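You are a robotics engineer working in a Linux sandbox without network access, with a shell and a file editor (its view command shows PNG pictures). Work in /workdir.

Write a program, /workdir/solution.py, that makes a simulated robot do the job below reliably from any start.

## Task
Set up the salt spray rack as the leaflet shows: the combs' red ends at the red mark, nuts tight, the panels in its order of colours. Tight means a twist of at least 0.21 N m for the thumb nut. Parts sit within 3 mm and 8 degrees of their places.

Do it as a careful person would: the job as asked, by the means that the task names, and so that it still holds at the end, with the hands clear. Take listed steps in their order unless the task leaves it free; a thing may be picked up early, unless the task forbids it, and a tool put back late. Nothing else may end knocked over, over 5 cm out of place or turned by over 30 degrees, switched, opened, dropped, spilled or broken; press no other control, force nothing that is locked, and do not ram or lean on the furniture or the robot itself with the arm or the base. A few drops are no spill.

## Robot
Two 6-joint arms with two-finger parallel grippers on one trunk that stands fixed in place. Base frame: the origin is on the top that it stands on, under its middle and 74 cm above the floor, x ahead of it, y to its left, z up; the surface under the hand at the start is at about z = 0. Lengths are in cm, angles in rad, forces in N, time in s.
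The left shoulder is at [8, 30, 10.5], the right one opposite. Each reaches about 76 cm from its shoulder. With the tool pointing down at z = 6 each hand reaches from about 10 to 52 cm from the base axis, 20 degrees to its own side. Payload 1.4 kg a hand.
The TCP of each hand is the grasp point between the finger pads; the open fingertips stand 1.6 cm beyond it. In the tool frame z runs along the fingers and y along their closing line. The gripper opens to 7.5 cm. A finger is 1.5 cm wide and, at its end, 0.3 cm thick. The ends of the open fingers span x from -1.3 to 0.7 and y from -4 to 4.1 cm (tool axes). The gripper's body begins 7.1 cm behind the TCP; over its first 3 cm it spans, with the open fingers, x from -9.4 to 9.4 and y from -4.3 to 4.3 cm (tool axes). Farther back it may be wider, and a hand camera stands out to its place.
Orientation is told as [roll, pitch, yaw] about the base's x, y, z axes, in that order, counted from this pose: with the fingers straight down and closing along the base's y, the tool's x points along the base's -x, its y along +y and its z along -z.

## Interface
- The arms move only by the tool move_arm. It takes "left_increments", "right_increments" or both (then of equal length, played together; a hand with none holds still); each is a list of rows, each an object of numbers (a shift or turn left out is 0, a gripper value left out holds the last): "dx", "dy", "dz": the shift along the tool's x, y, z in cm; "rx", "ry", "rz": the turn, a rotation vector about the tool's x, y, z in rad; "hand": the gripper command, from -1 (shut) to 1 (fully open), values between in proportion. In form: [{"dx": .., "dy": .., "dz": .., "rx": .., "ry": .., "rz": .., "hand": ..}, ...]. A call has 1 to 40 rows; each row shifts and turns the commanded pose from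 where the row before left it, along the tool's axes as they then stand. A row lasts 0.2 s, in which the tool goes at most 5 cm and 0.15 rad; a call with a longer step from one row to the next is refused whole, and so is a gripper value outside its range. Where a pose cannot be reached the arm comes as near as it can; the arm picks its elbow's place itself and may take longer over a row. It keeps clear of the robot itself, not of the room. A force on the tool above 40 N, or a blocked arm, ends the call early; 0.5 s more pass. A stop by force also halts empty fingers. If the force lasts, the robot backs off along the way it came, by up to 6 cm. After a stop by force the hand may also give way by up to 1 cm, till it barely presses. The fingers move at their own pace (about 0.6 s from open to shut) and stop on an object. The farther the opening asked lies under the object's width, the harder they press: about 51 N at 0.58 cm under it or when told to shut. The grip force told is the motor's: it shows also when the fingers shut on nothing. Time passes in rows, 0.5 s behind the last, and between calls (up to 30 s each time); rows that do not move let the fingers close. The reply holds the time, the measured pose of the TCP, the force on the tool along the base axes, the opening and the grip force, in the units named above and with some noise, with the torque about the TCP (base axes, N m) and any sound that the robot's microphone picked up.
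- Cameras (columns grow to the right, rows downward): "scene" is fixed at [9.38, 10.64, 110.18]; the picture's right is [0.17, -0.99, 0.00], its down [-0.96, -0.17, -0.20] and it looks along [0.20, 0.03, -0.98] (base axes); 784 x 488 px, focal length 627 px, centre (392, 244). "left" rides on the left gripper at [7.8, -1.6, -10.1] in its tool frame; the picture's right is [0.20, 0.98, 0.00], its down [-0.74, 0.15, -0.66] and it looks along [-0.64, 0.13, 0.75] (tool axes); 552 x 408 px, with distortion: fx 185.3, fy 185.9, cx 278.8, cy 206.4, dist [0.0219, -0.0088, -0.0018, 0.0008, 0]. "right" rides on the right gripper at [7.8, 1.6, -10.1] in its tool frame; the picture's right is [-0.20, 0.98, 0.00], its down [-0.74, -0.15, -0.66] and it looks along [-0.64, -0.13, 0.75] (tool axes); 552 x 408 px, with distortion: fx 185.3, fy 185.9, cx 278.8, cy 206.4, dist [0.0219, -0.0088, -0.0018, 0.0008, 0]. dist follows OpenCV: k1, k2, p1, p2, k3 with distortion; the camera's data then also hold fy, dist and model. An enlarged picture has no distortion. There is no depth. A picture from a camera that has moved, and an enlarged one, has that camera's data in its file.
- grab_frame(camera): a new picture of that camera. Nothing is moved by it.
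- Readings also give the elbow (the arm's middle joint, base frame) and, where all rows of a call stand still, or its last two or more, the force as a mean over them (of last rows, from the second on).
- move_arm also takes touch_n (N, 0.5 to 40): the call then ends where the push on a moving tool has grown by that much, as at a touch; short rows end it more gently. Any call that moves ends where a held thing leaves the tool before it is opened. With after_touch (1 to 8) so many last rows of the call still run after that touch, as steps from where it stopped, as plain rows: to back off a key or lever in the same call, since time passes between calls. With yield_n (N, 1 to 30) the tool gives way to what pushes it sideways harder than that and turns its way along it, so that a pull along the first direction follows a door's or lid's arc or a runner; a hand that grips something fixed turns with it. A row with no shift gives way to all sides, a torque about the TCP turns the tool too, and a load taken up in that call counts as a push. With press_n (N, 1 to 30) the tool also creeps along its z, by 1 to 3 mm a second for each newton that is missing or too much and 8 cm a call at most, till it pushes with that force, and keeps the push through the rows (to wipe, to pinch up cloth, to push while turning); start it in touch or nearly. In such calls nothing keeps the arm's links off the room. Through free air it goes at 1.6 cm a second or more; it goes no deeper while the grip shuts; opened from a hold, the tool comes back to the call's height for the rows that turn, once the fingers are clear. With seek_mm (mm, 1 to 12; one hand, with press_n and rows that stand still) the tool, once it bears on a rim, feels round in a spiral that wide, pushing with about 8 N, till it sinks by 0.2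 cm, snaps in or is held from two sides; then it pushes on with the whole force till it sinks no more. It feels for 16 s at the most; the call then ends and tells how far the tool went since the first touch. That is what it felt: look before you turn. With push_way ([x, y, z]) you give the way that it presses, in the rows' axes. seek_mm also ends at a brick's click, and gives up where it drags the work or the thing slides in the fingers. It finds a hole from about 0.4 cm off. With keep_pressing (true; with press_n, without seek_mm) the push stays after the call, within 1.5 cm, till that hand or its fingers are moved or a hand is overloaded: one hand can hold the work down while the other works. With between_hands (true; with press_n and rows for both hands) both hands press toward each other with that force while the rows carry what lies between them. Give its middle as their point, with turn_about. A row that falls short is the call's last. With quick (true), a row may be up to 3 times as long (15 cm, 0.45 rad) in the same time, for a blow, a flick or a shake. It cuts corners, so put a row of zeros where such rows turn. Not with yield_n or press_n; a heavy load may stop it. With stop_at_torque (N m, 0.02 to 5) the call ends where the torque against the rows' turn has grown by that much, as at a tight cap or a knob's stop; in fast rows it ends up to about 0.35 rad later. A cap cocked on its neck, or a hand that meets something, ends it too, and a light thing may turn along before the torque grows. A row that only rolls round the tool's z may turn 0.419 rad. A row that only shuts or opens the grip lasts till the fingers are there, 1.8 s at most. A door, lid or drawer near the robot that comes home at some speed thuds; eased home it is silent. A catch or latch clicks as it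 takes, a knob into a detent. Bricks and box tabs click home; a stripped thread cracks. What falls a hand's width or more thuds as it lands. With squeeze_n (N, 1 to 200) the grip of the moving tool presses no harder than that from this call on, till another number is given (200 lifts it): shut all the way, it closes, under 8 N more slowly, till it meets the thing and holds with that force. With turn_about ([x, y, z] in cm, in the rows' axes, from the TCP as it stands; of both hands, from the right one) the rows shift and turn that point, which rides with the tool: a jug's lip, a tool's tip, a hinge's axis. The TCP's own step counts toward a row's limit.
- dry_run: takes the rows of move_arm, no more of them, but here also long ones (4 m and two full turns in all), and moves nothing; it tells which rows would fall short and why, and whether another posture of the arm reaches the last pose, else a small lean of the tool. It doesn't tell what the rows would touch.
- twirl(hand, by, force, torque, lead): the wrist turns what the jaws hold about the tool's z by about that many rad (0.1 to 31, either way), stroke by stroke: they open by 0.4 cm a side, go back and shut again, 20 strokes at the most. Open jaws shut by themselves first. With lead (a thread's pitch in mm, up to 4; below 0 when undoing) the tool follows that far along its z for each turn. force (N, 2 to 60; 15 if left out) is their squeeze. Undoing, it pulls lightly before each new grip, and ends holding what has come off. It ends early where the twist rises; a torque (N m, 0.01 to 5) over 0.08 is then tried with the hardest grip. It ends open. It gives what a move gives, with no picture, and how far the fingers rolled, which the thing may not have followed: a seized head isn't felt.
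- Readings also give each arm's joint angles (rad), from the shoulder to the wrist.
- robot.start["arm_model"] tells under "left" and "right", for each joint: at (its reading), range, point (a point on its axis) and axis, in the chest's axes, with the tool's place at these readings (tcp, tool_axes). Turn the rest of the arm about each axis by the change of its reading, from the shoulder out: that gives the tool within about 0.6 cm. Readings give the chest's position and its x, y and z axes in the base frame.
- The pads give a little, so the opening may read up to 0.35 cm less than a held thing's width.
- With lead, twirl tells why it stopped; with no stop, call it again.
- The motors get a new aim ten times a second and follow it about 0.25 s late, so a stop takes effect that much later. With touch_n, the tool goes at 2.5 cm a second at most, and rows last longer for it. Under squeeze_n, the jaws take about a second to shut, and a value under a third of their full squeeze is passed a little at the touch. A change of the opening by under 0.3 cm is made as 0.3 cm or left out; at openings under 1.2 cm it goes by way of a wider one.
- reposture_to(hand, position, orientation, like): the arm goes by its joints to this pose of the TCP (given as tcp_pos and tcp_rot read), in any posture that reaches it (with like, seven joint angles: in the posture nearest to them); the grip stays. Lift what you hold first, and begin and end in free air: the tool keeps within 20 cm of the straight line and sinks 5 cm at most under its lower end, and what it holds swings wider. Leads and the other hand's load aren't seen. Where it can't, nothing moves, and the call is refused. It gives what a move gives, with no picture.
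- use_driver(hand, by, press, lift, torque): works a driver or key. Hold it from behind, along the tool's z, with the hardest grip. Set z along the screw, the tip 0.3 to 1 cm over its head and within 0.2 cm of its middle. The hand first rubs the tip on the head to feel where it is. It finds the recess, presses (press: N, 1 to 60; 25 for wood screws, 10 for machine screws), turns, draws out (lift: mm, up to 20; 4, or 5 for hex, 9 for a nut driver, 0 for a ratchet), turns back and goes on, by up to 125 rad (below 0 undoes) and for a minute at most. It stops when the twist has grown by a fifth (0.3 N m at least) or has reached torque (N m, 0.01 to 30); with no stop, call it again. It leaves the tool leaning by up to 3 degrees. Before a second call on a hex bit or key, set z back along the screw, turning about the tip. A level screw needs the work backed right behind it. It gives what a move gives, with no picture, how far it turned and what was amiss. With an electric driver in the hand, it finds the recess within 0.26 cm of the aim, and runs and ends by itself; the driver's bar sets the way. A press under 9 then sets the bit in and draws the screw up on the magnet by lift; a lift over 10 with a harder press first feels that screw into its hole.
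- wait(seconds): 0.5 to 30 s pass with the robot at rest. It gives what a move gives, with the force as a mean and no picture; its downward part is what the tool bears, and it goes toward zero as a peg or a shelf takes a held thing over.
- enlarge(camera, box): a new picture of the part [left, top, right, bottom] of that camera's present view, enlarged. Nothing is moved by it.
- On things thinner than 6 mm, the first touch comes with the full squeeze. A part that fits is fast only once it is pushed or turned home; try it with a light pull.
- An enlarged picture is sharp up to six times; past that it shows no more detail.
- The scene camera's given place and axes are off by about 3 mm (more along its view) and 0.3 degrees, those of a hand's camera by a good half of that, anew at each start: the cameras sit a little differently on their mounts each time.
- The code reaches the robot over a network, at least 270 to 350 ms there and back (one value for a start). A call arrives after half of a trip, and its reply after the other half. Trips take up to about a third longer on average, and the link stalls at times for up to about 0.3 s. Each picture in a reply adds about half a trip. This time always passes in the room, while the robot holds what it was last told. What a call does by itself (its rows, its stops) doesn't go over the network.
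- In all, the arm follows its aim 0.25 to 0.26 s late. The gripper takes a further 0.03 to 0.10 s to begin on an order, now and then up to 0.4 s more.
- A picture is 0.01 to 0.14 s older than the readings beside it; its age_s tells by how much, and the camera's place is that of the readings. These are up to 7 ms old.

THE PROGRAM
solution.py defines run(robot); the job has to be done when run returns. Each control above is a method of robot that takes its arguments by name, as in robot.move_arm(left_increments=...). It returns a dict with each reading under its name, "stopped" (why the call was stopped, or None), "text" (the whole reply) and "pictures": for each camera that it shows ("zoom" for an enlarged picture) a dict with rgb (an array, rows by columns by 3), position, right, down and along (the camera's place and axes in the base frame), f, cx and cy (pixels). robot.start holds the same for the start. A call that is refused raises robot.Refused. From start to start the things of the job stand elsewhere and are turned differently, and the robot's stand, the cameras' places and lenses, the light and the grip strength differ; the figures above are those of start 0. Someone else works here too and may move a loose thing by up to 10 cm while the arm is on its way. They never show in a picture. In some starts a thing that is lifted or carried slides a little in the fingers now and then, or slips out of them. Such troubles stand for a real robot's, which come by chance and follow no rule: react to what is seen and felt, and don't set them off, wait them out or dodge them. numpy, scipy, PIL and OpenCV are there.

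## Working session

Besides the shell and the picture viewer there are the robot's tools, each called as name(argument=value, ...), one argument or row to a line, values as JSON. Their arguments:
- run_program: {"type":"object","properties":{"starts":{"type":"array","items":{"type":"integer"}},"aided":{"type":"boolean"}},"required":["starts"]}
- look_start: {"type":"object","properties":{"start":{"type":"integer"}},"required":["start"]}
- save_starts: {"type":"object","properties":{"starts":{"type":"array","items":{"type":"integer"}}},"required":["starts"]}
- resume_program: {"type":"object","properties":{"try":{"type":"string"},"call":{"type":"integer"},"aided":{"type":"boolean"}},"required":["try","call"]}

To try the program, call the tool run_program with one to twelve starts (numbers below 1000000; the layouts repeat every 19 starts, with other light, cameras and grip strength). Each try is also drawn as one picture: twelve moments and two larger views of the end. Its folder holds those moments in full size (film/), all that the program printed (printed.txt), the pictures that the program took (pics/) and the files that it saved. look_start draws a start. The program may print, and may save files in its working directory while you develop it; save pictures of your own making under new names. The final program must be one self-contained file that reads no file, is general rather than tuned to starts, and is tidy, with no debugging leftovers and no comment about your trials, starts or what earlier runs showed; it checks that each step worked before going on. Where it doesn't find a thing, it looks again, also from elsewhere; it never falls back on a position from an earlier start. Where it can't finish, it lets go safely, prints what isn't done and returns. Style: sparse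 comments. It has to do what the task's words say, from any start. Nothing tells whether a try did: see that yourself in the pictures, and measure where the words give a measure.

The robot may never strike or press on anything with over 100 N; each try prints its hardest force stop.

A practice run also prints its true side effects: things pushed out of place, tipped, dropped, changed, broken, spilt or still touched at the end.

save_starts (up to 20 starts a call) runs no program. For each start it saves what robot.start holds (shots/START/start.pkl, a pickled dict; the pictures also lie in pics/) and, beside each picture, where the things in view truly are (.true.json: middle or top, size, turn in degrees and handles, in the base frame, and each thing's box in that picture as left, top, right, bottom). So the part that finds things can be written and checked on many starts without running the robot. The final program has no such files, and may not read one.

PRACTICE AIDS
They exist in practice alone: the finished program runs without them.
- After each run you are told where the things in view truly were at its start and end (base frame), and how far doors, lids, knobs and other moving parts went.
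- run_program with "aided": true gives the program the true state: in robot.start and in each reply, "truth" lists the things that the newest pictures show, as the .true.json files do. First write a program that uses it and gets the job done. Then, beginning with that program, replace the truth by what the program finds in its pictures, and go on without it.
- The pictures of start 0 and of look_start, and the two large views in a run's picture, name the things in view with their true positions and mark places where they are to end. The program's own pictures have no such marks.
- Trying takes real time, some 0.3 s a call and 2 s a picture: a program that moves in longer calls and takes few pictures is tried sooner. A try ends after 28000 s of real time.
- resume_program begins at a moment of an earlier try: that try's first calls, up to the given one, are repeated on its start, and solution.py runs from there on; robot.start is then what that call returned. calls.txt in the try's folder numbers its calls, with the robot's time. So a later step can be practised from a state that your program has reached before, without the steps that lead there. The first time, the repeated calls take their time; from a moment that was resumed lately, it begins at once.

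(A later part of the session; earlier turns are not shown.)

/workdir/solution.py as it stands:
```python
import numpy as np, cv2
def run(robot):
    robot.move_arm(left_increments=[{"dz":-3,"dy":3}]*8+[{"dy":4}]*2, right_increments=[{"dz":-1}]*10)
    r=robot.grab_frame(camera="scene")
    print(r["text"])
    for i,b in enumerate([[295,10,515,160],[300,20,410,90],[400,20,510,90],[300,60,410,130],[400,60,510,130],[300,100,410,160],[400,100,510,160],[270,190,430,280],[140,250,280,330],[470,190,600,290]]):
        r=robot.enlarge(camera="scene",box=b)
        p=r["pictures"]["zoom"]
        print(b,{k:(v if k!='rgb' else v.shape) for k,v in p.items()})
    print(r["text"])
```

```bash
cd /workdir/dev && cat > k.py <<'EOF'
import numpy as np, cv2, pickle, time, os
from scipy.spatial.transform import Rotation as Ro
np.set_printoptions(precision=3,suppress=True,linewidth=170)
R0=np.diag([-1.,1,-1])
def rx(a): c,s=np.cos(a),np.sin(a); return np.array([[1,0,0],[0,c,-s],[0,s,c]])
def ry(a): c,s=np.cos(a),np.sin(a); return np.array([[c,0,s],[0,1,0],[-s,0,c]])
def rz(a): c,s=np.cos(a),np.sin(a); return np.array([[c,-s,0],[s,c,0],[0,0,1]])
def pose(R=None,p=(0,0,0)):
    T=np.eye(4)
    if R is not None: T[:3,:3]=R
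    T[:3,3]=p; return T
inv=np.linalg.inv
def rv(R): return Ro.from_matrix(R).as_rotvec()
SIDE={'left':1,'right':-1}
def canon(h,q):
    s=SIDE[h]; return np.array([-s*q[0],q[1],q[3]-np.pi/2,q[4]-np.pi/2,s*(q[5]-np.pi/2),s*q[6]])
def frames(h,a):
    T=pose(rz(a[0]),(6,30*SIDE[h],10.5)); F=[T]
    for R,p in ((ry(a[1]),(2,0,0)),(ry(a[2]),(0,0,26.4)),(ry(a[3]),(24.5,0,6)),(rx(a[4]),(0,0,-7.4)),(rz(a[5]),(0,0,0)),(R0,(-4.4,0,-16.63))):
        T=T@pose(R,p); F.append(T)
    return F
def fk(h,a): return frames(h,a)[-1]
def ik(h,T):
    R=T[:3,:3]@R0; w=T[:3,3]-R@np.array([-4.4,0,-16.63])-[6,30*SIDE[h],10.5]
    a1=np.arctan2(w[1],w[0]); M=rz(-a1)@R
    th,a5,a6=Ro.from_matrix(M).as_euler('YXZ')
    p=np.array([np.hypot(w[0],w[1])-2+7.4*np.sin(th),w[2]+7.4*np.cos(th)])
    L1,L2=26.4,np.hypot(24.5,6); d=np.hypot(*p)
    c=(d*d-L1*L1-L2*L2)/(2*L1*L2)
    if abs(c)>0.99: return None
    e=np.arccos(c); a2=np.arctan2(p[0],p[1])-np.arctan2(L2*np.sin(e),L1+L2*np.cos(e)); a3=e-np.arctan2(24.5,6)
    a=np.array([a1,a2,a3,th-a2-a3,a5,a6])
    if np.any(a<[-2.5,-1.5,-1.5,-3.08,-1.5,-2.03]) or np.any(a>[2.5,2.03,1.46,-0.05,1.5,2.03]): return None
    return a
def read(r,h):
    a,b,c=r[h+'_tcp_rot']; return pose(rz(c)@ry(b)@rx(a)@R0,r[h+'_tcp_pos'])
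def rows_between(Ts):
    out=[]
    for A,B in zip(Ts[:-1],Ts[1:]):
        D=inv(A)@B; out.append(dict(zip(('dx','dy','dz','rx','ry','rz'),map(float,np.r_[D[:3,3],rv(D[:3,:3])]))))
    return out
def jpath(h,a0,a1,step=0.08):
    n=max(1,int(np.ceil(np.abs(a1-a0).max()/step)))
    while True:
        Ts=[fk(h,a0+(a1-a0)*i/n) for i in range(n+1)]
        rows=rows_between(Ts)
        if all(np.linalg.norm([r['dx'],r['dy'],r['dz']])<4.5 and np.linalg.norm([r['rx'],r['ry'],r['rz']])<0.14 for r in rows): return rows
        n+=1
def diff(A,B): return np.r_[B[:3,3]-A[:3,3], np.degrees(rv(B[:3,:3]@A[:3,:3].T))]
EOF
cat > e1.py <<'EOF'
def run(robot):
    print(os.getcwd())
    r=robot.start
    for h in SIDE: print(diff(read(r,h),fk(h,canon(h,r[h+'_joint angles']))), ik(h,read(r,h)),canon(h,r[h+'_joint angles']))
    h='left'; T0=read(r,h)
    def mv(rows,**k):
        nonlocal r
        t=time.time(); r=robot.move_arm(left_increments=rows,**k)
        print(round(r['t'],1),round(time.time()-t,2),len(rows),rows[0],diff(T0,read(r,h)),r['left_force'],r['stopped'],list(r.get('pictures',{})))
    for i in range(3): mv([{}])
    print(r['text'])
    for i in range(8): mv([{'dx':0.1}])
    for i in range(8): mv([{'dx':-0.1}])
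    for i in range(8): mv([{'dy':0.1}])
    for i in range(8): mv([{'dy':-0.1}])
    for i in range(8): mv([{'dz':0.1}])
    for i in range(8): mv([{'dz':-0.1}])
    for i in range(4): mv([{'rz':0.01}])
    for i in range(4): mv([{'rz':-0.01}])
    for k in ('dx','dy','dz'):
        mv([{k:1}]*3); mv([{}]*3); mv([{k:-1}]*3); mv([{}]*3)
    print(robot.dry_run(left_increments=[{'dz':-20}])['text'])
EOF
cat k.py e1.py > ../solution.py
```

```text
(no output)
```

run_program(
  starts=[17],
)

```text
start 17: the program ran to its end; ended at 80 s after 72 calls; force stops 0; side effects: none; picture: runs/004_start17/film.png
truly, at the start (base frame, cm): rack base middle [25.5, 25.4, 2.5], turned -82.0 degrees; slotted comb middle [45.9, 47.4, 1.6], turned -100.0 degrees; clamp bar middle [48.3, 13.5, 0.5], turned -3.0 degrees; slotted comb middle [44.2, 5.6, 1.6], turned -92.0 degrees; clamp bar middle [7.1, -9.7, 0.5], turned 123.0 degrees; silver test panel middle [17.4, 54.0, 5.6], turned -88.0 degrees; red test panel middle [17.0, 66.0, 5.6], turned -88.0 degrees; gold test panel middle [17.7, 46.0, 5.6], turned -88.0 degrees; blue test panel middle [17.1, 62.0, 5.6], turned -88.0 degrees; black test panel middle [17.6, 50.3, 5.6], turned -88.0 degrees; green test panel middle [17.3, 58.0, 5.6], turned -88.0 degrees; fog cylinder middle [35.4, 0.6, 5.0], turned 0.0 degrees; fog funnel middle [27.2, 0.0, 3.9], turned 68.0 degrees; fog cylinder middle [46.1, -23.8, 5.0], turned -55.0 degrees; fog funnel middle [27.4, -19.0, 3.9], turned 102.0 degrees; thumb nut middle [16.1, -1.1, 0.8], turned -160.0 degrees
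truly, at the end (base frame, cm): rack base middle [25.5, 25.4, 2.5], turned -82.0 degrees; slotted comb middle [45.9, 47.4, 1.6], turned -100.0 degrees; clamp bar middle [48.3, 13.5, 0.5], turned -3.0 degrees; slotted comb middle [44.2, 5.6, 1.6], turned -92.0 degrees; clamp bar middle [7.1, -9.7, 0.5], turned 123.0 degrees; silver test panel middle [17.4, 54.0, 5.6], turned -88.0 degrees; red test panel middle [17.0, 66.0, 5.6], turned -88.0 degrees; gold test panel middle [17.7, 46.0, 5.6], turned -88.0 degrees; blue test panel middle [17.1, 62.0, 5.6], turned -88.0 degrees; black test panel middle [17.6, 50.3, 5.6], turned -88.0 degrees; green test panel middle [17.3, 58.0, 5.6], turned -88.0 degrees; fog cylinder middle [35.4, 0.6, 5.0], turned 0.0 degrees; fog funnel middle [27.2, 0.0, 3.9], turned 68.0 degrees; fog cylinder middle [46.1, -23.8, 5.0], turned -55.0 degrees; fog funnel middle [27.4, -19.0, 3.9], turned 102.0 degrees; thumb nut middle [16.1, -1.1, 0.8], turned -160.0 degrees
-0.115] [-2.2, 0.0, -0.9] None []
49.5 0.57 1 {'dz': -0.1} [-0.01   0.16  -0.31   0.    -0.115 -0.115] [-2.8, 0.7, -1.7] None []
50.5 0.58 1 {'dz': -0.1} [-0.01   0.15  -0.3    0.    -0.115 -0.115] [-1.7, 0.8, -0.9] None []
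51.6 0.57 1 {'dz': -0.1} [-0.01   0.14  -0.3    0.    -0.115 -0.115] [-2.9, 0.5, -1.0] None []
52.6 0.56 1 {'dz': -0.1} [-0.05   0.13  -0.29  -0.     0.    -0.057] [-4.8, 1.9, -2.2] None []
53.7 0.73 1 {'dz': -0.1} [-0.06   0.15  -0.28  -0.     0.    -0.057] [-5.5, -0.6, -3.3] None []
54.7 0.58 1 {'rz': 0.01} [-0.05   0.12  -0.27  -0.     0.    -0.172] [-5.1, 1.4, -3.0] None []
55.8 0.56 1 {'rz': 0.01} [-0.04   0.11  -0.26   0.    -0.115 -0.172] [-5.3, -0.1, -3.3] None []
56.9 0.56 1 {'rz': 0.01} [-0.02   0.13  -0.26  -0.    -0.115 -0.573] [-5.8, 1.4, -2.7] None []
57.9 0.56 1 {'rz': 0.01} [-0.02   0.16  -0.25  -0.001 -0.115 -1.089] [-4.1, 0.4, -3.2] None []
59.0 0.77 1 {'rz': -0.01} [-0.01   0.17  -0.24  -0.001 -0.115 -1.089] [-3.4, 0.6, -2.7] None []
60.0 0.57 1 {'rz': -0.01} [-0.01   0.16  -0.24  -0.001 -0.115 -1.089] [-4.3, 2.0, -2.9] None []
61.0 0.57 1 {'rz': -0.01} [ 0.02   0.19  -0.23  -0.001 -0.229 -0.974] [-2.5, 0.7, -1.9] None []
62.1 0.59 1 {'rz': -0.01} [ 0.03   0.18  -0.22  -0.001 -0.172 -0.688] [-2.3, 1.8, -0.8] None []
63.5 0.79 3 {'dx': 1} [-3.17   0.19  -0.15   0.003  1.375 -0.573] [8.7, 0.0, 3.6] None []
65.0 0.97 3 {} [-3.1    0.13  -0.24   0.002  1.203 -0.573] [8.9, 0.9, 2.7] None []
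66.6 0.82 3 {'dx': -1} [-0.22   0.15   0.09  -0.002 -1.089 -0.573] [-9.0, 0.8, -4.2] None []
68.1 0.76 3 {} [-0.18   0.14   0.16  -0.002 -1.031 -0.573] [-9.4, 0.7, -4.3] None []
69.5 0.74 3 {'dy': 1} [-0.21   2.55   0.16   0.122 -0.973  0.516] [-9.2, -1.1, -3.7] None []
71.0 0.93 3 {} [-0.2    2.6    0.17   0.062 -0.974  0.229] [-9.2, -2.3, -3.8] None []
72.4 0.81 3 {'dy': -1} [-0.16   0.36   0.18  -0.002 -0.917 -0.573] [-10.3, 1.0, -3.9] None []
73.9 0.76 3 {} [-0.14   0.32   0.17   0.001 -0.917 -0.172] [-9.4, 1.5, -3.6] None []
75.3 0.76 3 {'dz': 1} [-0.18   0.3   -1.99   0.001 -0.802 -0.172] [0.9, 1.6, 3.2] None []
76.8 0.94 3 {} [ 0.03   0.28  -2.07   0.002 -1.318 -0.172] [1.2, 1.3, 3.0] None []
78.2 0.78 3 {'dz': -1} [ 0.05   0.28  -0.1    0.003 -1.203 -0.057] [-7.4, 0.4, -4.7] None []
79.7 0.78 3 {} [-0.21   0.26  -0.07   0.001 -0.573 -0.057] [-7.9, 1.2, -4.2] None []
left hand would fall short: row 1 (row 1: joint 4 at its end (1 is at the shoulder); short by 16.2 cm and 0.0 rad; no clear posture reaches the last pose from here)
```

```bash
cd /workdir; cat $(ls -d runs/* | tail -1)/printed.txt
```

```text
/workdir/runs/004_start17
[ 0.038  0.023  0.032  0.017 -0.08   0.114] [-0.013  0.438 -0.234 -0.197 -0.012  0.016] [-0.012  0.438 -0.236 -0.197 -0.012  0.017]
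[-0.009 -0.018  0.038  0.027 -0.024 -0.001] [ 0.011  0.451 -0.284 -0.148  0.01  -0.018] [ 0.01   0.45  -0.285 -0.147  0.011 -0.017]
0.9 0.55 1 {} [ 0.01 -0.03  0.    0.    0.    0.  ] [0.2, -0.5, 0.5] None []
2.0 0.56 1 {} [ 0.01 -0.03  0.    0.    0.    0.  ] [0.8, 0.3, 0.1] None []
3.0 0.57 1 {} [ 0.01 -0.03  0.    0.    0.    0.  ] [0.6, -0.6, 0.4] None []
t: 3.0
left_tcp_pos: [39.84, 29.27, 11.33]
left_tcp_rot: [-0.012, 0.007, 0.003]
left_force: [0.6, -0.6, 0.4]
left_mean force: [-0.04, 0.17, -0.46]
left_ft_torque: [-0.02, 0.02, 0.0]
left_width: 7.49
left_grip_force: 0.1
left_joint angles: [0.014, 0.438, 0.0, 1.335, 1.374, 1.559, 0.017]
left_elbow: [19.2, 29.81, 34.38]
right_tcp_pos: [39.8, -29.35, 12.18]
right_tcp_rot: [0.011, 0.019, -0.006]
right_force: [0.1, -0.2, 0.3]
right_mean force: [0.02, 0.33, 0.1]
right_ft_torque: [0.02, -0.01, 0.02]
right_width: 7.49
right_grip_force: 0.1
right_joint angles: [0.01, 0.45, 0.0, 1.286, 1.422, 1.559, 0.017]
right_elbow: [19.52, -29.79, 34.28]
left joints allow a turn about the tool's z of: [2.094, -2.094]
chest position: [-0.0, -0.01, 10.49]
chest axes: [[1.0, 0.0, 0.0], [0.0, 1.0, 0.0], [0.0, 0.0, 1.0]]
4.1 0.56 1 {'dx': 0.1} [ 0.01 -0.03  0.    0.    0.    0.  ] [0.0, -0.8, -0.3] None []
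5.1 0.56 1 {'dx': 0.1} [0.01 0.   0.   0.   0.   0.  ] [4.4, -0.8, 2.7] None []
6.2 0.76 1 {'dx': 0.1} [-0.09  -0.01  -0.07  -0.001  0.229  0.115] [7.6, 0.4, 2.8] None []
7.2 0.57 1 {'dx': 0.1} [-0.15  -0.02  -0.14  -0.001  0.401  0.   ] [6.6, -0.7, 2.9] None []
8.3 0.56 1 {'dx': 0.1} [-0.41  -0.05  -0.35  -0.003  0.917  0.057] [6.8, 0.2, 2.7] None []
9.3 0.55 1 {'dx': 0.1} [-0.42  -0.05  -0.35  -0.003  0.974  0.057] [7.3, -0.3, 2.6] None []
10.4 0.55 1 {'dx': 0.1} [-0.51  -0.07  -0.44  -0.003  1.203 -0.057] [9.6, 0.6, 2.8] None []
11.5 0.75 1 {'dx': 0.1} [-0.78  -0.08  -0.6   -0.004  1.719 -0.057] [10.6, -0.1, 3.3] None []
12.5 0.56 1 {'dx': -0.1} [-0.79  -0.08  -0.57  -0.004  1.719 -0.057] [5.9, 0.7, 0.8] None []
13.5 0.56 1 {'dx': -0.1} [-0.8   -0.04  -0.56  -0.006  1.719  0.057] [5.0, 0.6, 0.1] None []
14.6 0.55 1 {'dx': -0.1} [-0.8   -0.06  -0.56  -0.004  1.719 -0.057] [3.1, -1.0, -0.5] None []
15.7 0.57 1 {'dx': -0.1} [-0.8   -0.08  -0.56  -0.004  1.719 -0.057] [-0.1, -0.4, -1.7] None []
16.7 0.74 1 {'dx': -0.1} [-0.78  -0.01  -0.55  -0.006  1.719  0.057] [-4.0, -0.3, -4.0] None []
17.8 0.58 1 {'dx': -0.1} [-0.76  -0.02  -0.54  -0.006  1.604  0.057] [-4.9, -0.1, -4.4] None []
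18.8 0.57 1 {'dx': -0.1} [-0.75  -0.03  -0.53  -0.006  1.604  0.057] [-4.6, -0.5, -4.1] None []
19.9 0.55 1 {'dx': -0.1} [-0.61  -0.02  -0.42  -0.004  1.203  0.   ] [-5.1, -0.7, -4.1] None []
20.9 0.57 1 {'dy': 0.1} [-0.57   0.    -0.38  -0.004  1.089  0.057] [-6.1, 0.6, -4.1] None []
22.0 0.75 1 {'dy': 0.1} [-0.53   0.06  -0.37  -0.004  1.089  0.115] [-5.0, -0.3, -3.1] None []
23.1 0.56 1 {'dy': 0.1} [-0.52   0.08  -0.36  -0.004  1.089  0.115] [-5.4, -1.3, -4.5] None []
24.1 0.55 1 {'dy': 0.1} [-0.51   0.09  -0.35  -0.004  0.974  0.115] [-4.4, -1.0, -4.0] None []
25.3 0.58 1 {'dy': 0.1} [-0.5    0.1   -0.34  -0.004  0.974  0.115] [-5.3, -1.4, -2.5] None []
26.3 0.56 1 {'dy': 0.1} [-0.49   0.23  -0.32  -0.005  0.974  0.229] [-5.2, -0.8, -3.6] None []
27.4 0.83 1 {'dy': 0.1} [-0.47   0.4   -0.32  -0.005  0.974  0.229] [-5.0, -1.6, -3.5] None []
28.4 0.56 1 {'dy': 0.1} [-0.46   0.41  -0.31  -0.005  0.974  0.229] [-6.2, -1.8, -3.4] None []
29.5 0.53 1 {'dy': -0.1} [-0.45   0.42  -0.3   -0.005  0.917  0.229] [-4.3, -0.6, -2.2] None []
30.6 0.51 1 {'dy': -0.1} [-0.45   0.42  -0.29  -0.005  0.917  0.229] [-5.9, -1.2, -4.1] None []
31.6 0.5 1 {'dy': -0.1} [-0.41   0.41  -0.25  -0.061  0.802  0.23 ] [-6.4, -1.3, -3.6] None []
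32.6 0.72 1 {'dy': -0.1} [-0.39   0.4   -0.25  -0.061  0.802  0.23 ] [-5.5, -0.8, -3.0] None []
33.7 0.55 1 {'dy': -0.1} [-0.31   0.32  -0.19  -0.003  0.63   0.115] [-5.8, 0.4, -2.3] None []
34.7 0.53 1 {'dy': -0.1} [-0.31   0.32  -0.18  -0.002  0.516  0.115] [-4.6, 0.0, -4.0] None []
35.8 0.55 1 {'dy': -0.1} [-0.3    0.23  -0.14  -0.002  0.516  0.057] [-5.2, 1.4, -2.8] None []
36.8 0.53 1 {'dy': -0.1} [-0.28   0.23  -0.14  -0.002  0.516  0.057] [-5.1, 0.4, -3.3] None []
37.9 0.73 1 {'dz': 0.1} [-0.26   0.21  -0.14  -0.002  0.516  0.057] [-3.0, 0.1, -1.2] None []
39.0 0.54 1 {'dz': 0.1} [-0.24   0.22  -0.13  -0.001  0.401  0.   ] [-2.3, 0.3, -0.9] None []
40.0 0.56 1 {'dz': 0.1} [-0.23   0.22  -0.13  -0.001  0.401  0.   ] [-1.7, 0.8, -0.6] None []
41.0 0.54 1 {'dz': 0.1} [-0.22   0.21  -0.14  -0.001  0.401  0.   ] [-0.1, 1.8, 0.2] None []
42.1 0.52 1 {'dz': 0.1} [-0.22   0.21  -0.14  -0.001  0.401 -0.057] [0.0, 0.2, 1.4] None []
43.1 0.72 1 {'dz': 0.1} [-0.1    0.16  -0.19  -0.     0.115 -0.057] [4.1, 1.3, 2.6] None []
44.2 0.57 1 {'dz': 0.1} [-0.07   0.19  -0.29  -0.     0.    -0.057] [3.4, 1.0, 3.1] None []
45.2 0.56 1 {'dz': 0.1} [ 0.02   0.17  -0.3    0.    -0.229 -0.115] [3.8, -0.1, 2.8] None []
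46.3 0.54 1 {'dz': -0.1} [ 0.02   0.17  -0.31   0.    -0.229 -0.115] [0.9, 1.3, 1.5] None []
47.4 0.56 1 {'dz': -0.1} [ 0.01   0.16  -0.31   0.    -0.229 -0.115] [0.7, 0.1, 1.4] None []
48.4 0.79 1 {'dz': -0.1} [ 0.     0.16  -0.31   0.    -0.115 -0.115] [-2.2, 0.0, -0.9] None []
49.5 0.57 1 {'dz': -0.1} [-0.01   0.16  -0.31   0.    -0.115 -0.115] [-2.8, 0.7, -1.7] None []
50.5 0.58 1 {'dz': -0.1} [-0.01   0.15  -0.3    0.    -0.115 -0.115] [-1.7, 0.8, -0.9] None []
51.6 0.57 1 {'dz': -0.1} [-0.01   0.14  -0.3    0.    -0.115 -0.115] [-2.9, 0.5, -1.0] None []
52.6 0.56 1 {'dz': -0.1} [-0.05   0.13  -0.29  -0.     0.    -0.057] [-4.8, 1.9, -2.2] None []
53.7 0.73 1 {'dz': -0.1} [-0.06   0.15  -0.28  -0.     0.    -0.057] [-5.5, -0.6, -3.3] None []
54.7 0.58 1 {'rz': 0.01} [-0.05   0.12  -0.27  -0.     0.    -0.172] [-5.1, 1.4, -3.0] None []
55.8 0.56 1 {'rz': 0.01} [-0.04   0.11  -0.26   0.    -0.115 -0.172] [-5.3, -0.1, -3.3] None []
56.9 0.56 1 {'rz': 0.01} [-0.02   0.13  -0.26  -0.    -0.115 -0.573] [-5.8, 1.4, -2.7] None []
57.9 0.56 1 {'rz': 0.01} [-0.02   0.16  -0.25  -0.001 -0.115 -1.089] [-4.1, 0.4, -3.2] None []
59.0 0.77 1 {'rz': -0.01} [-0.01   0.17  -0.24  -0.001 -0.115 -1.089] [-3.4, 0.6, -2.7] None []
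60.0 0.57 1 {'rz': -0.01} [-0.01   0.16  -0.24  -0.001 -0.115 -1.089] [-4.3, 2.0, -2.9] None []
61.0 0.57 1 {'rz': -0.01} [ 0.02   0.19  -0.23  -0.001 -0.229 -0.974] [-2.5, 0.7, -1.9] None []
62.1 0.59 1 {'rz': -0.01} [ 0.03   0.18  -0.22  -0.001 -0.172 -0.688] [-2.3, 1.8, -0.8] None []
63.5 0.79 3 {'dx': 1} [-3.17   0.19  -0.15   0.003  1.375 -0.573] [8.7, 0.0, 3.6] None []
65.0 0.97 3 {} [-3.1    0.13  -0.24   0.002  1.203 -0.573] [8.9, 0.9, 2.7] None []
66.6 0.82 3 {'dx': -1} [-0.22   0.15   0.09  -0.002 -1.089 -0.573] [-9.0, 0.8, -4.2] None []
68.1 0.76 3 {} [-0.18   0.14   0.16  -0.002 -1.031 -0.573] [-9.4, 0.7, -4.3] None []
69.5 0.74 3 {'dy': 1} [-0.21   2.55   0.16   0.122 -0.973  0.516] [-9.2, -1.1, -3.7] None []
71.0 0.93 3 {} [-0.2    2.6    0.17   0.062 -0.974  0.229] [-9.2, -2.3, -3.8] None []
72.4 0.81 3 {'dy': -1} [-0.16   0.36   0.18  -0.002 -0.917 -0.573] [-10.3, 1.0, -3.9] None []
73.9 0.76 3 {} [-0.14   0.32   0.17   0.001 -0.917 -0.172] [-9.4, 1.5, -3.6] None []
75.3 0.76 3 {'dz': 1} [-0.18   0.3   -1.99   0.001 -0.802 -0.172] [0.9, 1.6, 3.2] None []
76.8 0.94 3 {} [ 0.03   0.28  -2.07   0.002 -1.318 -0.172] [1.2, 1.3, 3.0] None []
78.2 0.78 3 {'dz': -1} [ 0.05   0.28  -0.1    0.003 -1.203 -0.057] [-7.4, 0.4, -4.7] None []
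79.7 0.78 3 {} [-0.21   0.26  -0.07   0.001 -0.573 -0.057] [-7.9, 1.2, -4.2] None []
left hand would fall short: row 1 (row 1: joint 4 at its end (1 is at the shoulder); short by 16.2 cm and 0.0 rad; no clear posture reaches the last pose from here)
```

```bash
cd /workdir/dev && cat >> k.py <<'EOF'
def proj(p,X):
    X=np.atleast_2d(X)-p['position']; z=X@p['along']
    x,y=X@p['right']/z,X@p['down']/z
    if 'dist' in p:
        k1,k2,p1,p2,k3=p['dist']; r2=x*x+y*y; g=1+k1*r2+k2*r2*r2
        x,y=x*g+2*p1*x*y+p2*(r2+2*x*x),y*g+p1*(r2+2*y*y)+2*p2*x*y
    return np.c_[p['f']*x+p['cx'],p.get('fy',p['f'])*y+p['cy']]
def zoom_at(robot,cam,p,X,rad):
    u=proj(p,X)[0]; z=(np.array(X)-p['position'])@p['along']; H,W=p['rgb'].shape[:2]
    w=rad*p['f']/z; hh=w*H/W
    l=np.clip(u[0]-w,0,W-2*w); t=np.clip(u[1]-hh,0,H-2*hh)
    return robot.enlarge(camera=cam,box=[int(l),int(t),int(l+2*w),int(t+2*hh)])
EOF
cat > e2.py <<'EOF'
def run(robot):
    r=robot.start; log=[r]
    rows={}
    for h in SIDE:
        a0=canon(h,r[h+'_joint angles']); a1=np.array([0,0.1,-0.6,-0.5,0,0]); a2=np.array([0.9*SIDE[h],-0.7,-0.3,-0.3,0,0])
        rows[h]=jpath(h,a0,a1)+jpath(h,a1,a2)
    n=max(map(len,rows.values()))
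    r=robot.move_arm(**{h+'_increments':rows[h]+[{}]*(n-len(rows[h])) for h in SIDE})
    r=robot.grab_frame(camera='scene'); log.append(r); p=r['pictures']['scene']
    print(type(r['truth']), str(r['truth'])[:300])
    tr=r['truth']['things'] if isinstance(r['truth'],dict) else r['truth']
    done=set()
    for t in tr:
        c=np.array(t['centre']); n=t['name']; y=np.radians(t['yaw']); ex=np.array([np.cos(y),np.sin(y),0])
        if n in done: continue
        done.add(n)
        if n in('rack base','slotted comb'): L=[(c+ex*s,9 if n=='rack base' else 6) for s in (-11,0,11)]
        elif 'panel' in n:
            L=[(c,11)] if n.split()[0] in('blue','black') else []
        else: L=[(c,10 if 'fog' in n else 6)]
        for X,rad in L:
            z=zoom_at(robot,'scene',p,X,rad); z['what']=n; log.append(z)
    pickle.dump(log,open('log.pkl','wb'))
EOF
cat k.py e2.py > ../solution.py
```

```text
(no output)
```

run_program(
  starts=[5,8,4],
  aided=true,
)

```text
start 5: the program ran to its end; ended at 10 s after 14 calls; force stops 0; side effects: none; picture: runs/005_start5/film.png
truly, at the start (base frame, cm): rack base middle [33.4, 31.8, 2.5], turned -89.0 degrees; slotted comb middle [44.5, 47.5, 1.6], turned -90.0 degrees; clamp bar middle [56.0, 6.3, 0.5], turned -149.0 degrees; slotted comb middle [44.5, 12.5, 1.6], turned -90.0 degrees; clamp bar middle [15.6, 7.6, 0.5], turned -100.0 degrees; silver test panel middle [31.8, 63.2, 5.6], turned -96.0 degrees; red test panel middle [33.0, 75.2, 5.6], turned -96.0 degrees; gold test panel middle [31.0, 55.3, 5.6], turned -96.0 degrees; blue test panel middle [32.6, 71.2, 5.6], turned -96.0 degrees; black test panel middle [31.4, 59.6, 5.6], turned -96.0 degrees; green test panel middle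 [32.2, 67.2, 5.6], turned -96.0 degrees; fog cylinder middle [55.7, -8.0, 5.0], turned 90.0 degrees; fog cylinder middle [20.7, -9.7, 5.0], turned 162.0 degrees; fog funnel middle [26.4, -21.4, 3.9], turned -77.0 degrees; thumb nut middle [11.2, -1.1, 0.8], turned 84.0 degrees; thumb nut middle [24.9, -2.9, 0.8], turned -23.0 degrees
truly, at the end (base frame, cm): rack base middle [33.4, 31.8, 2.5], turned -89.0 degrees; slotted comb middle [44.5, 47.5, 1.6], turned -90.0 degrees; clamp bar middle [56.0, 6.3, 0.5], turned -149.0 degrees; slotted comb middle [44.5, 12.5, 1.6], turned -90.0 degrees; clamp bar middle [15.6, 7.6, 0.5], turned -100.0 degrees; silver test panel middle [31.8, 63.2, 5.6], turned -96.0 degrees; red test panel middle [33.0, 75.2, 5.6], turned -96.0 degrees; gold test panel middle [31.0, 55.3, 5.6], turned -96.0 degrees; blue test panel middle [32.6, 71.2, 5.6], turned -96.0 degrees; black test panel middle [31.4, 59.6, 5.6], turned -96.0 degrees; green test panel middle [32.2, 67.2, 5.6], turned -96.0 degrees; fog cylinder middle [55.7, -8.0, 5.0], turned 90.0 degrees; fog funnel middle [27.6, 7.0, 3.9], turned -125.0 degrees; fog cylinder middle [20.7, -9.7, 5.0], turned 162.0 degrees; fog funnel middle [26.4, -21.4, 3.9], turned -77.0 degrees; thumb nut middle [24.9, -2.9, 0.8], turned -23.0 degrees
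<class 'list'> [{'name': 'rack base', 'centre': [33.4, 31.8, 2.5], 'size': [32.4, 17.0, 4.9], 'yaw': -89.0, 'tilt': 0, 'foot_top_z': [0.0, 4.9]}, {'name': 'slotted comb', 'centre': [44.5, 47.5, 1.6], 'size': [30.0, 1.2, 3.2], 'yaw': -90.0, 'tilt': 0, 'foot_top_z': [0.0, 3.2]}, {'name': 'clamp bar', 'centre': [56.0

start 8: the program ran to its end; ended at 12 s after 14 calls; force stops 0; side effects: none; picture: runs/005_start8/film.png
truly, at the start (base frame, cm): rack base middle [25.6, -20.7, 2.5], turned -106.0 degrees; slotted comb middle [43.3, 3.2, 1.6], turned -95.0 degrees; clamp bar middle [28.7, -69.7, 0.5], turned 97.0 degrees; slotted comb middle [46.8, -41.5, 1.6], turned -99.0 degrees; clamp bar middle [21.6, -49.3, 0.5], turned -178.0 degrees; silver test panel middle [21.3, 8.4, 5.6], turned -125.0 degrees; red test panel middle [28.3, 18.1, 5.6], turned -125.0 degrees; gold test panel middle [16.7, 1.8, 5.6], turned -125.0 degrees; blue test panel middle [26.0, 14.9, 5.6], turned -125.0 degrees; black test panel middle [19.2, 5.4, 5.6], turned -125.0 degrees; green test panel middle [23.6, 11.6, 5.6], turned -125.0 degrees; fog cylinder middle [4.9, -57.4, 5.0], turned 11.0 degrees; fog funnel middle [34.9, -51.7, 3.9], turned 23.0 degrees; fog cylinder middle [14.9, -59.3, 5.0], turned 24.0 degrees; fog funnel middle [41.3, -65.2, 3.9], turned 92.0 degrees; thumb nut middle [33.7, -43.8, 0.8], turned -72.0 degrees
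truly, at the end (base frame, cm): rack base middle [25.6, -20.7, 2.5], turned -106.0 degrees; slotted comb middle [43.3, 3.2, 1.6], turned -95.0 degrees; clamp bar middle [28.7, -69.7, 0.5], turned 97.0 degrees; slotted comb middle [46.8, -41.5, 1.6], turned -99.0 degrees; clamp bar middle [21.6, -49.3, 0.5], turned -178.0 degrees; silver test panel middle [21.3, 8.4, 5.6], turned -125.0 degrees; red test panel middle [28.3, 18.1, 5.6], turned -125.0 degrees; gold test panel middle [16.7, 1.8, 5.6], turned -125.0 degrees; blue test panel middle [26.0, 14.9, 5.6], turned -125.0 degrees; black test panel middle [19.2, 5.4, 5.6], turned -125.0 degrees; green test panel middle [23.6, 11.6, 5.6], turned -125.0 degrees; fog cylinder middle [4.9, -57.4, 5.0], turned 11.0 degrees; fog funnel middle [34.9, -51.7, 3.9], turned 23.0 degrees; fog cylinder middle [14.9, -59.3, 5.0], turned 24.0 degrees; fog funnel middle [41.3, -65.2, 3.9], turned 92.0 degrees; thumb nut middle [33.7, -43.8, 0.8], turned -72.0 degrees
<class 'list'> [{'name': 'rack base', 'centre': [25.6, -20.7, 2.5], 'size': [32.4, 17.0, 4.9], 'yaw': -106.0, 'tilt': 0, 'foot_top_z': [0.0, 4.9]}, {'name': 'slotted comb', 'centre': [43.3, 3.2, 1.6], 'size': [30.0, 1.2, 3.2], 'yaw': -95.0, 'tilt': 0, 'foot_top_z': [0.0, 3.2]}, {'name': 'clamp bar', 'centre': [28.

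start 4: the program ran to its end; ended at 12 s after 14 calls; force stops 0; side effects: none; picture: runs/005_start4/film.png
truly, at the start (base frame, cm): rack base middle [31.1, 21.8, 2.5], turned -89.0 degrees; slotted comb middle [45.7, 44.0, 1.6], turned -79.0 degrees; clamp bar middle [27.8, -31.6, 0.5], turned 45.0 degrees; slotted comb middle [43.5, 7.3, 1.6], turned -89.0 degrees; clamp bar middle [34.7, -7.8, 0.5], turned 92.0 degrees; silver test panel middle [27.9, 53.1, 5.6], turned -70.0 degrees; red test panel middle [23.8, 64.4, 5.6], turned -70.0 degrees; gold test panel middle [30.7, 45.6, 5.6], turned -70.0 degrees; blue test panel middle [25.2, 60.6, 5.6], turned -70.0 degrees; black test panel middle [29.2, 49.6, 5.6], turned -70.0 degrees; green test panel middle [26.6, 56.8, 5.6], turned -70.0 degrees; fog cylinder middle [33.9, -0.2, 5.0], turned 18.0 degrees; fog funnel middle [21.9, -0.8, 3.9], turned -82.0 degrees; fog cylinder middle [54.3, -4.4, 5.0], turned 124.0 degrees; fog funnel middle [43.5, -19.7, 3.9], turned -154.0 degrees; thumb nut middle [13.8, -1.6, 0.8], turned 7.0 degrees
truly, at the end (base frame, cm): rack base middle [31.1, 21.8, 2.5], turned -89.0 degrees; slotted comb middle [45.7, 44.0, 1.6], turned -79.0 degrees; clamp bar middle [27.8, -31.6, 0.5], turned 45.0 degrees; slotted comb middle [43.5, 7.3, 1.6], turned -89.0 degrees; clamp bar middle [34.7, -7.8, 0.5], turned 92.0 degrees; silver test panel middle [27.9, 53.1, 5.6], turned -70.0 degrees; red test panel middle [23.8, 64.4, 5.6], turned -70.0 degrees; gold test panel middle [30.7, 45.6, 5.6], turned -70.0 degrees; blue test panel middle [25.2, 60.6, 5.6], turned -70.0 degrees; black test panel middle [29.2, 49.6, 5.6], turned -70.0 degrees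; green test panel middle [26.6, 56.8, 5.6], turned -70.0 degrees; fog cylinder middle [33.9, -0.2, 5.0], turned 18.0 degrees; fog funnel middle [21.9, -0.8, 3.9], turned -82.0 degrees; fog cylinder middle [54.3, -4.4, 5.0], turned 124.0 degrees; fog funnel middle [43.5, -19.7, 3.9], turned -154.0 degrees; thumb nut middle [13.8, -1.6, 0.8], turned 7.0 degrees
<class 'list'> [{'name': 'rack base', 'centre': [31.1, 21.8, 2.5], 'size': [32.4, 17.0, 4.9], 'yaw': -89.0, 'tilt': 0, 'foot_top_z': [0.0, 4.9]}, {'name': 'slotted comb', 'centre': [45.7, 44.0, 1.6], 'size': [30.0, 1.2, 3.2], 'yaw': -79.0, 'tilt': 0, 'foot_top_z': [0.0, 3.2]}, {'name': 'clamp bar', 'centre': [27.8
```

```bash
cd /workdir; ls runs; ls runs/*/log.pkl
```

```text
002_start1
003_start2
004_start17
005_start4
005_start5
005_start8
runs/005_start4/log.pkl
runs/005_start5/log.pkl
runs/005_start8/log.pkl
```

```bash
cd /workdir/dev && cat > sheet.py <<'EOF'
import sys,cv2,numpy as np,glob
def sheet(ims,cols,out,size=None,labels=None):
    if size is None: size=(ims[0].shape[1],ims[0].shape[0])
    g=[cv2.resize(np.ascontiguousarray(i),size,interpolation=cv2.INTER_AREA) for i in ims]
    if labels is not None:
        for i,l in zip(g,labels): cv2.putText(i,str(l),(5,20),0,0.6,(255,0,255),2)
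    while len(g)%cols: g.append(g[0]*0)
    cv2.imwrite(out,np.vstack([np.hstack(g[i:i+cols]) for i in range(0,len(g),cols)])[:,:,::-1])
if __name__=='__main__':
    cols=int(sys.argv[1]); w=int(sys.argv[2]); fs=sys.argv[3:]
    ims=[cv2.imread(f)[:,:,::-1] for f in fs]
    sheet(ims,cols,'/workdir/view/s.png',(w,int(w*ims[0].shape[0]/ims[0].shape[1])),[f.split('/')[-1][:-4] for f in fs])
EOF
cd ../runs; python3 ../dev/sheet.py 2 784 005_start5/pics/00[345678]_zoom.png
```

```text
(no output)
```

View /workdir/view/s.png

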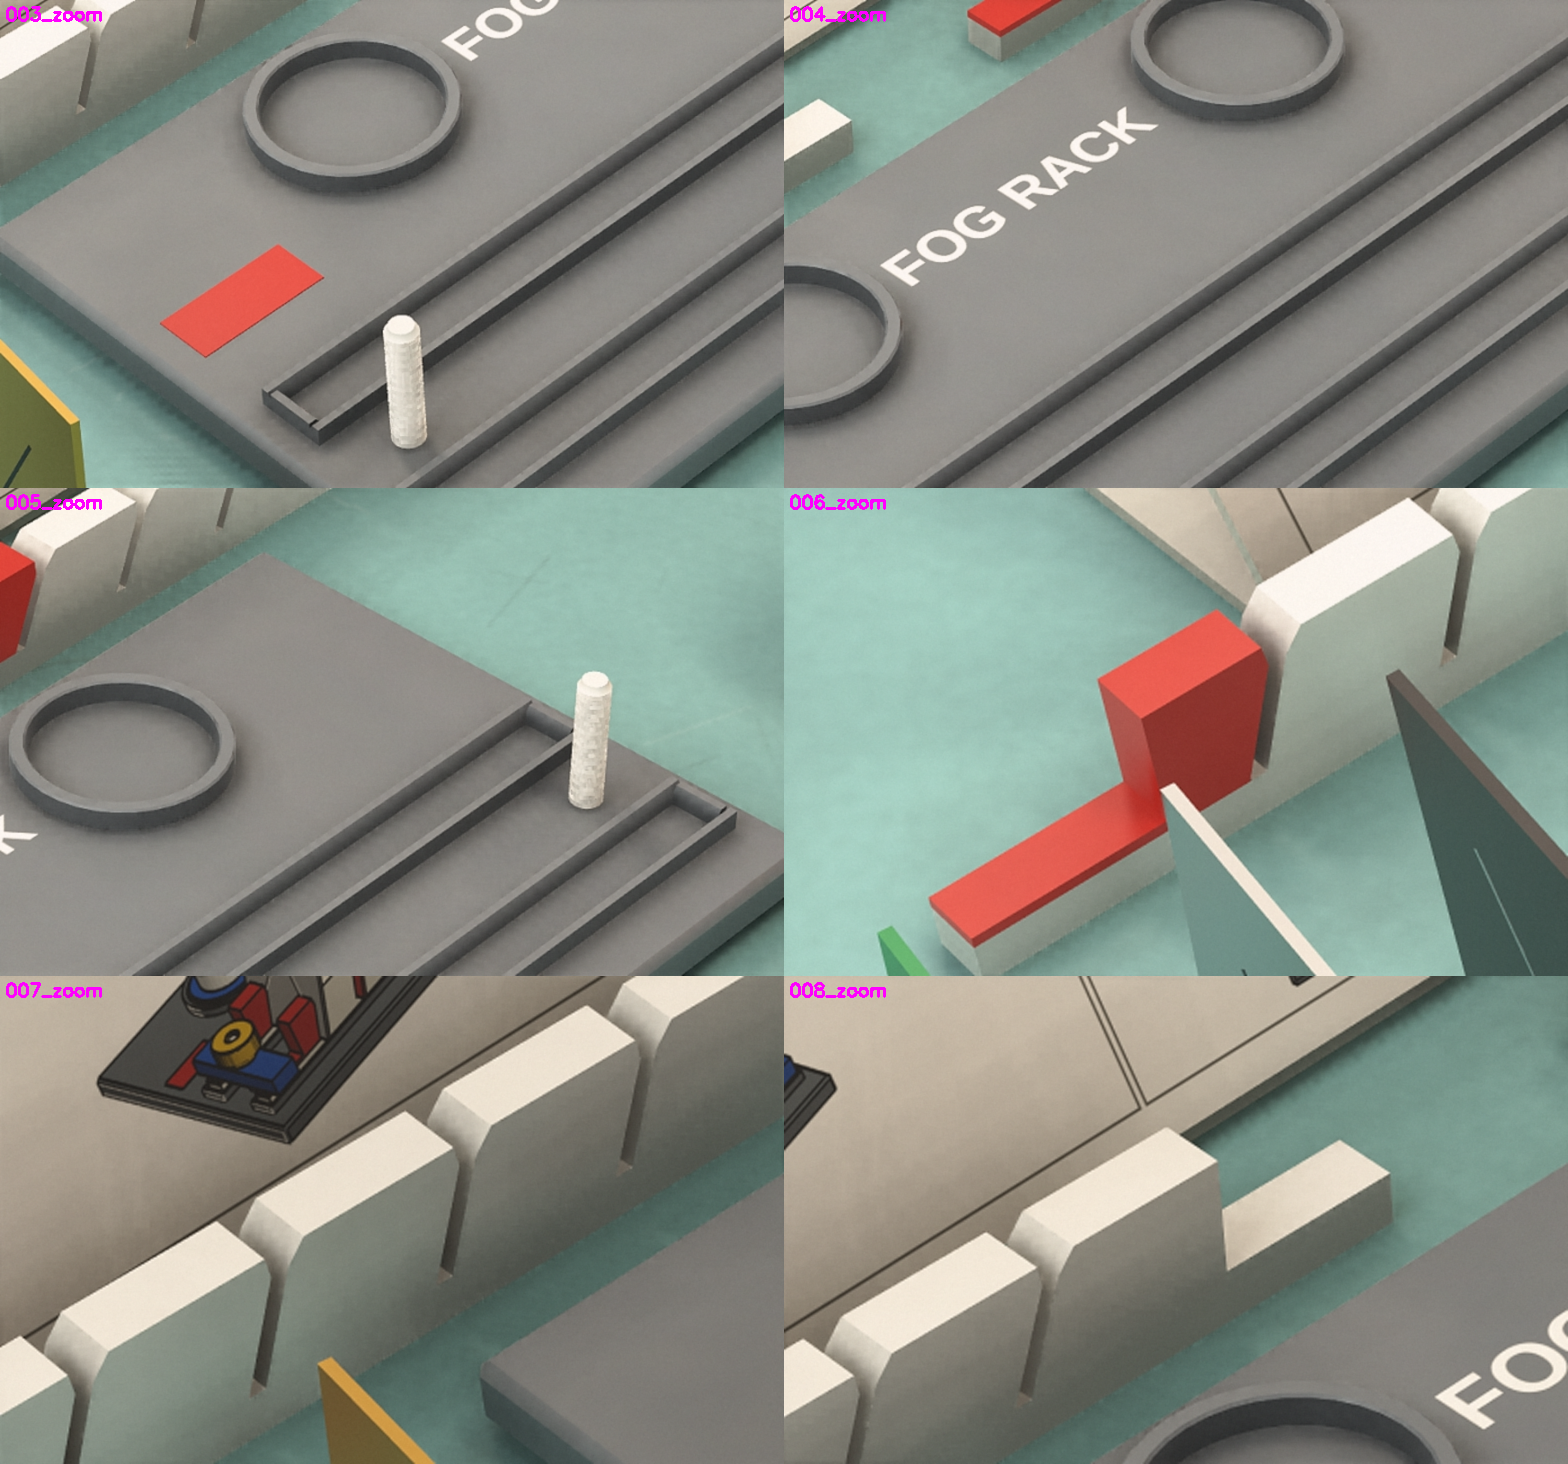

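```bash
cd /workdir/runs; python3 ../dev/sheet.py 3 600 005_start8/pics/00[359]_zoom.png 005_start8/pics/01[0-4]_zoom.png 005_start5/pics/01[0-4]_zoom.png 005_start4/pics/01[23]_zoom.png
```

```text
(no output)
```

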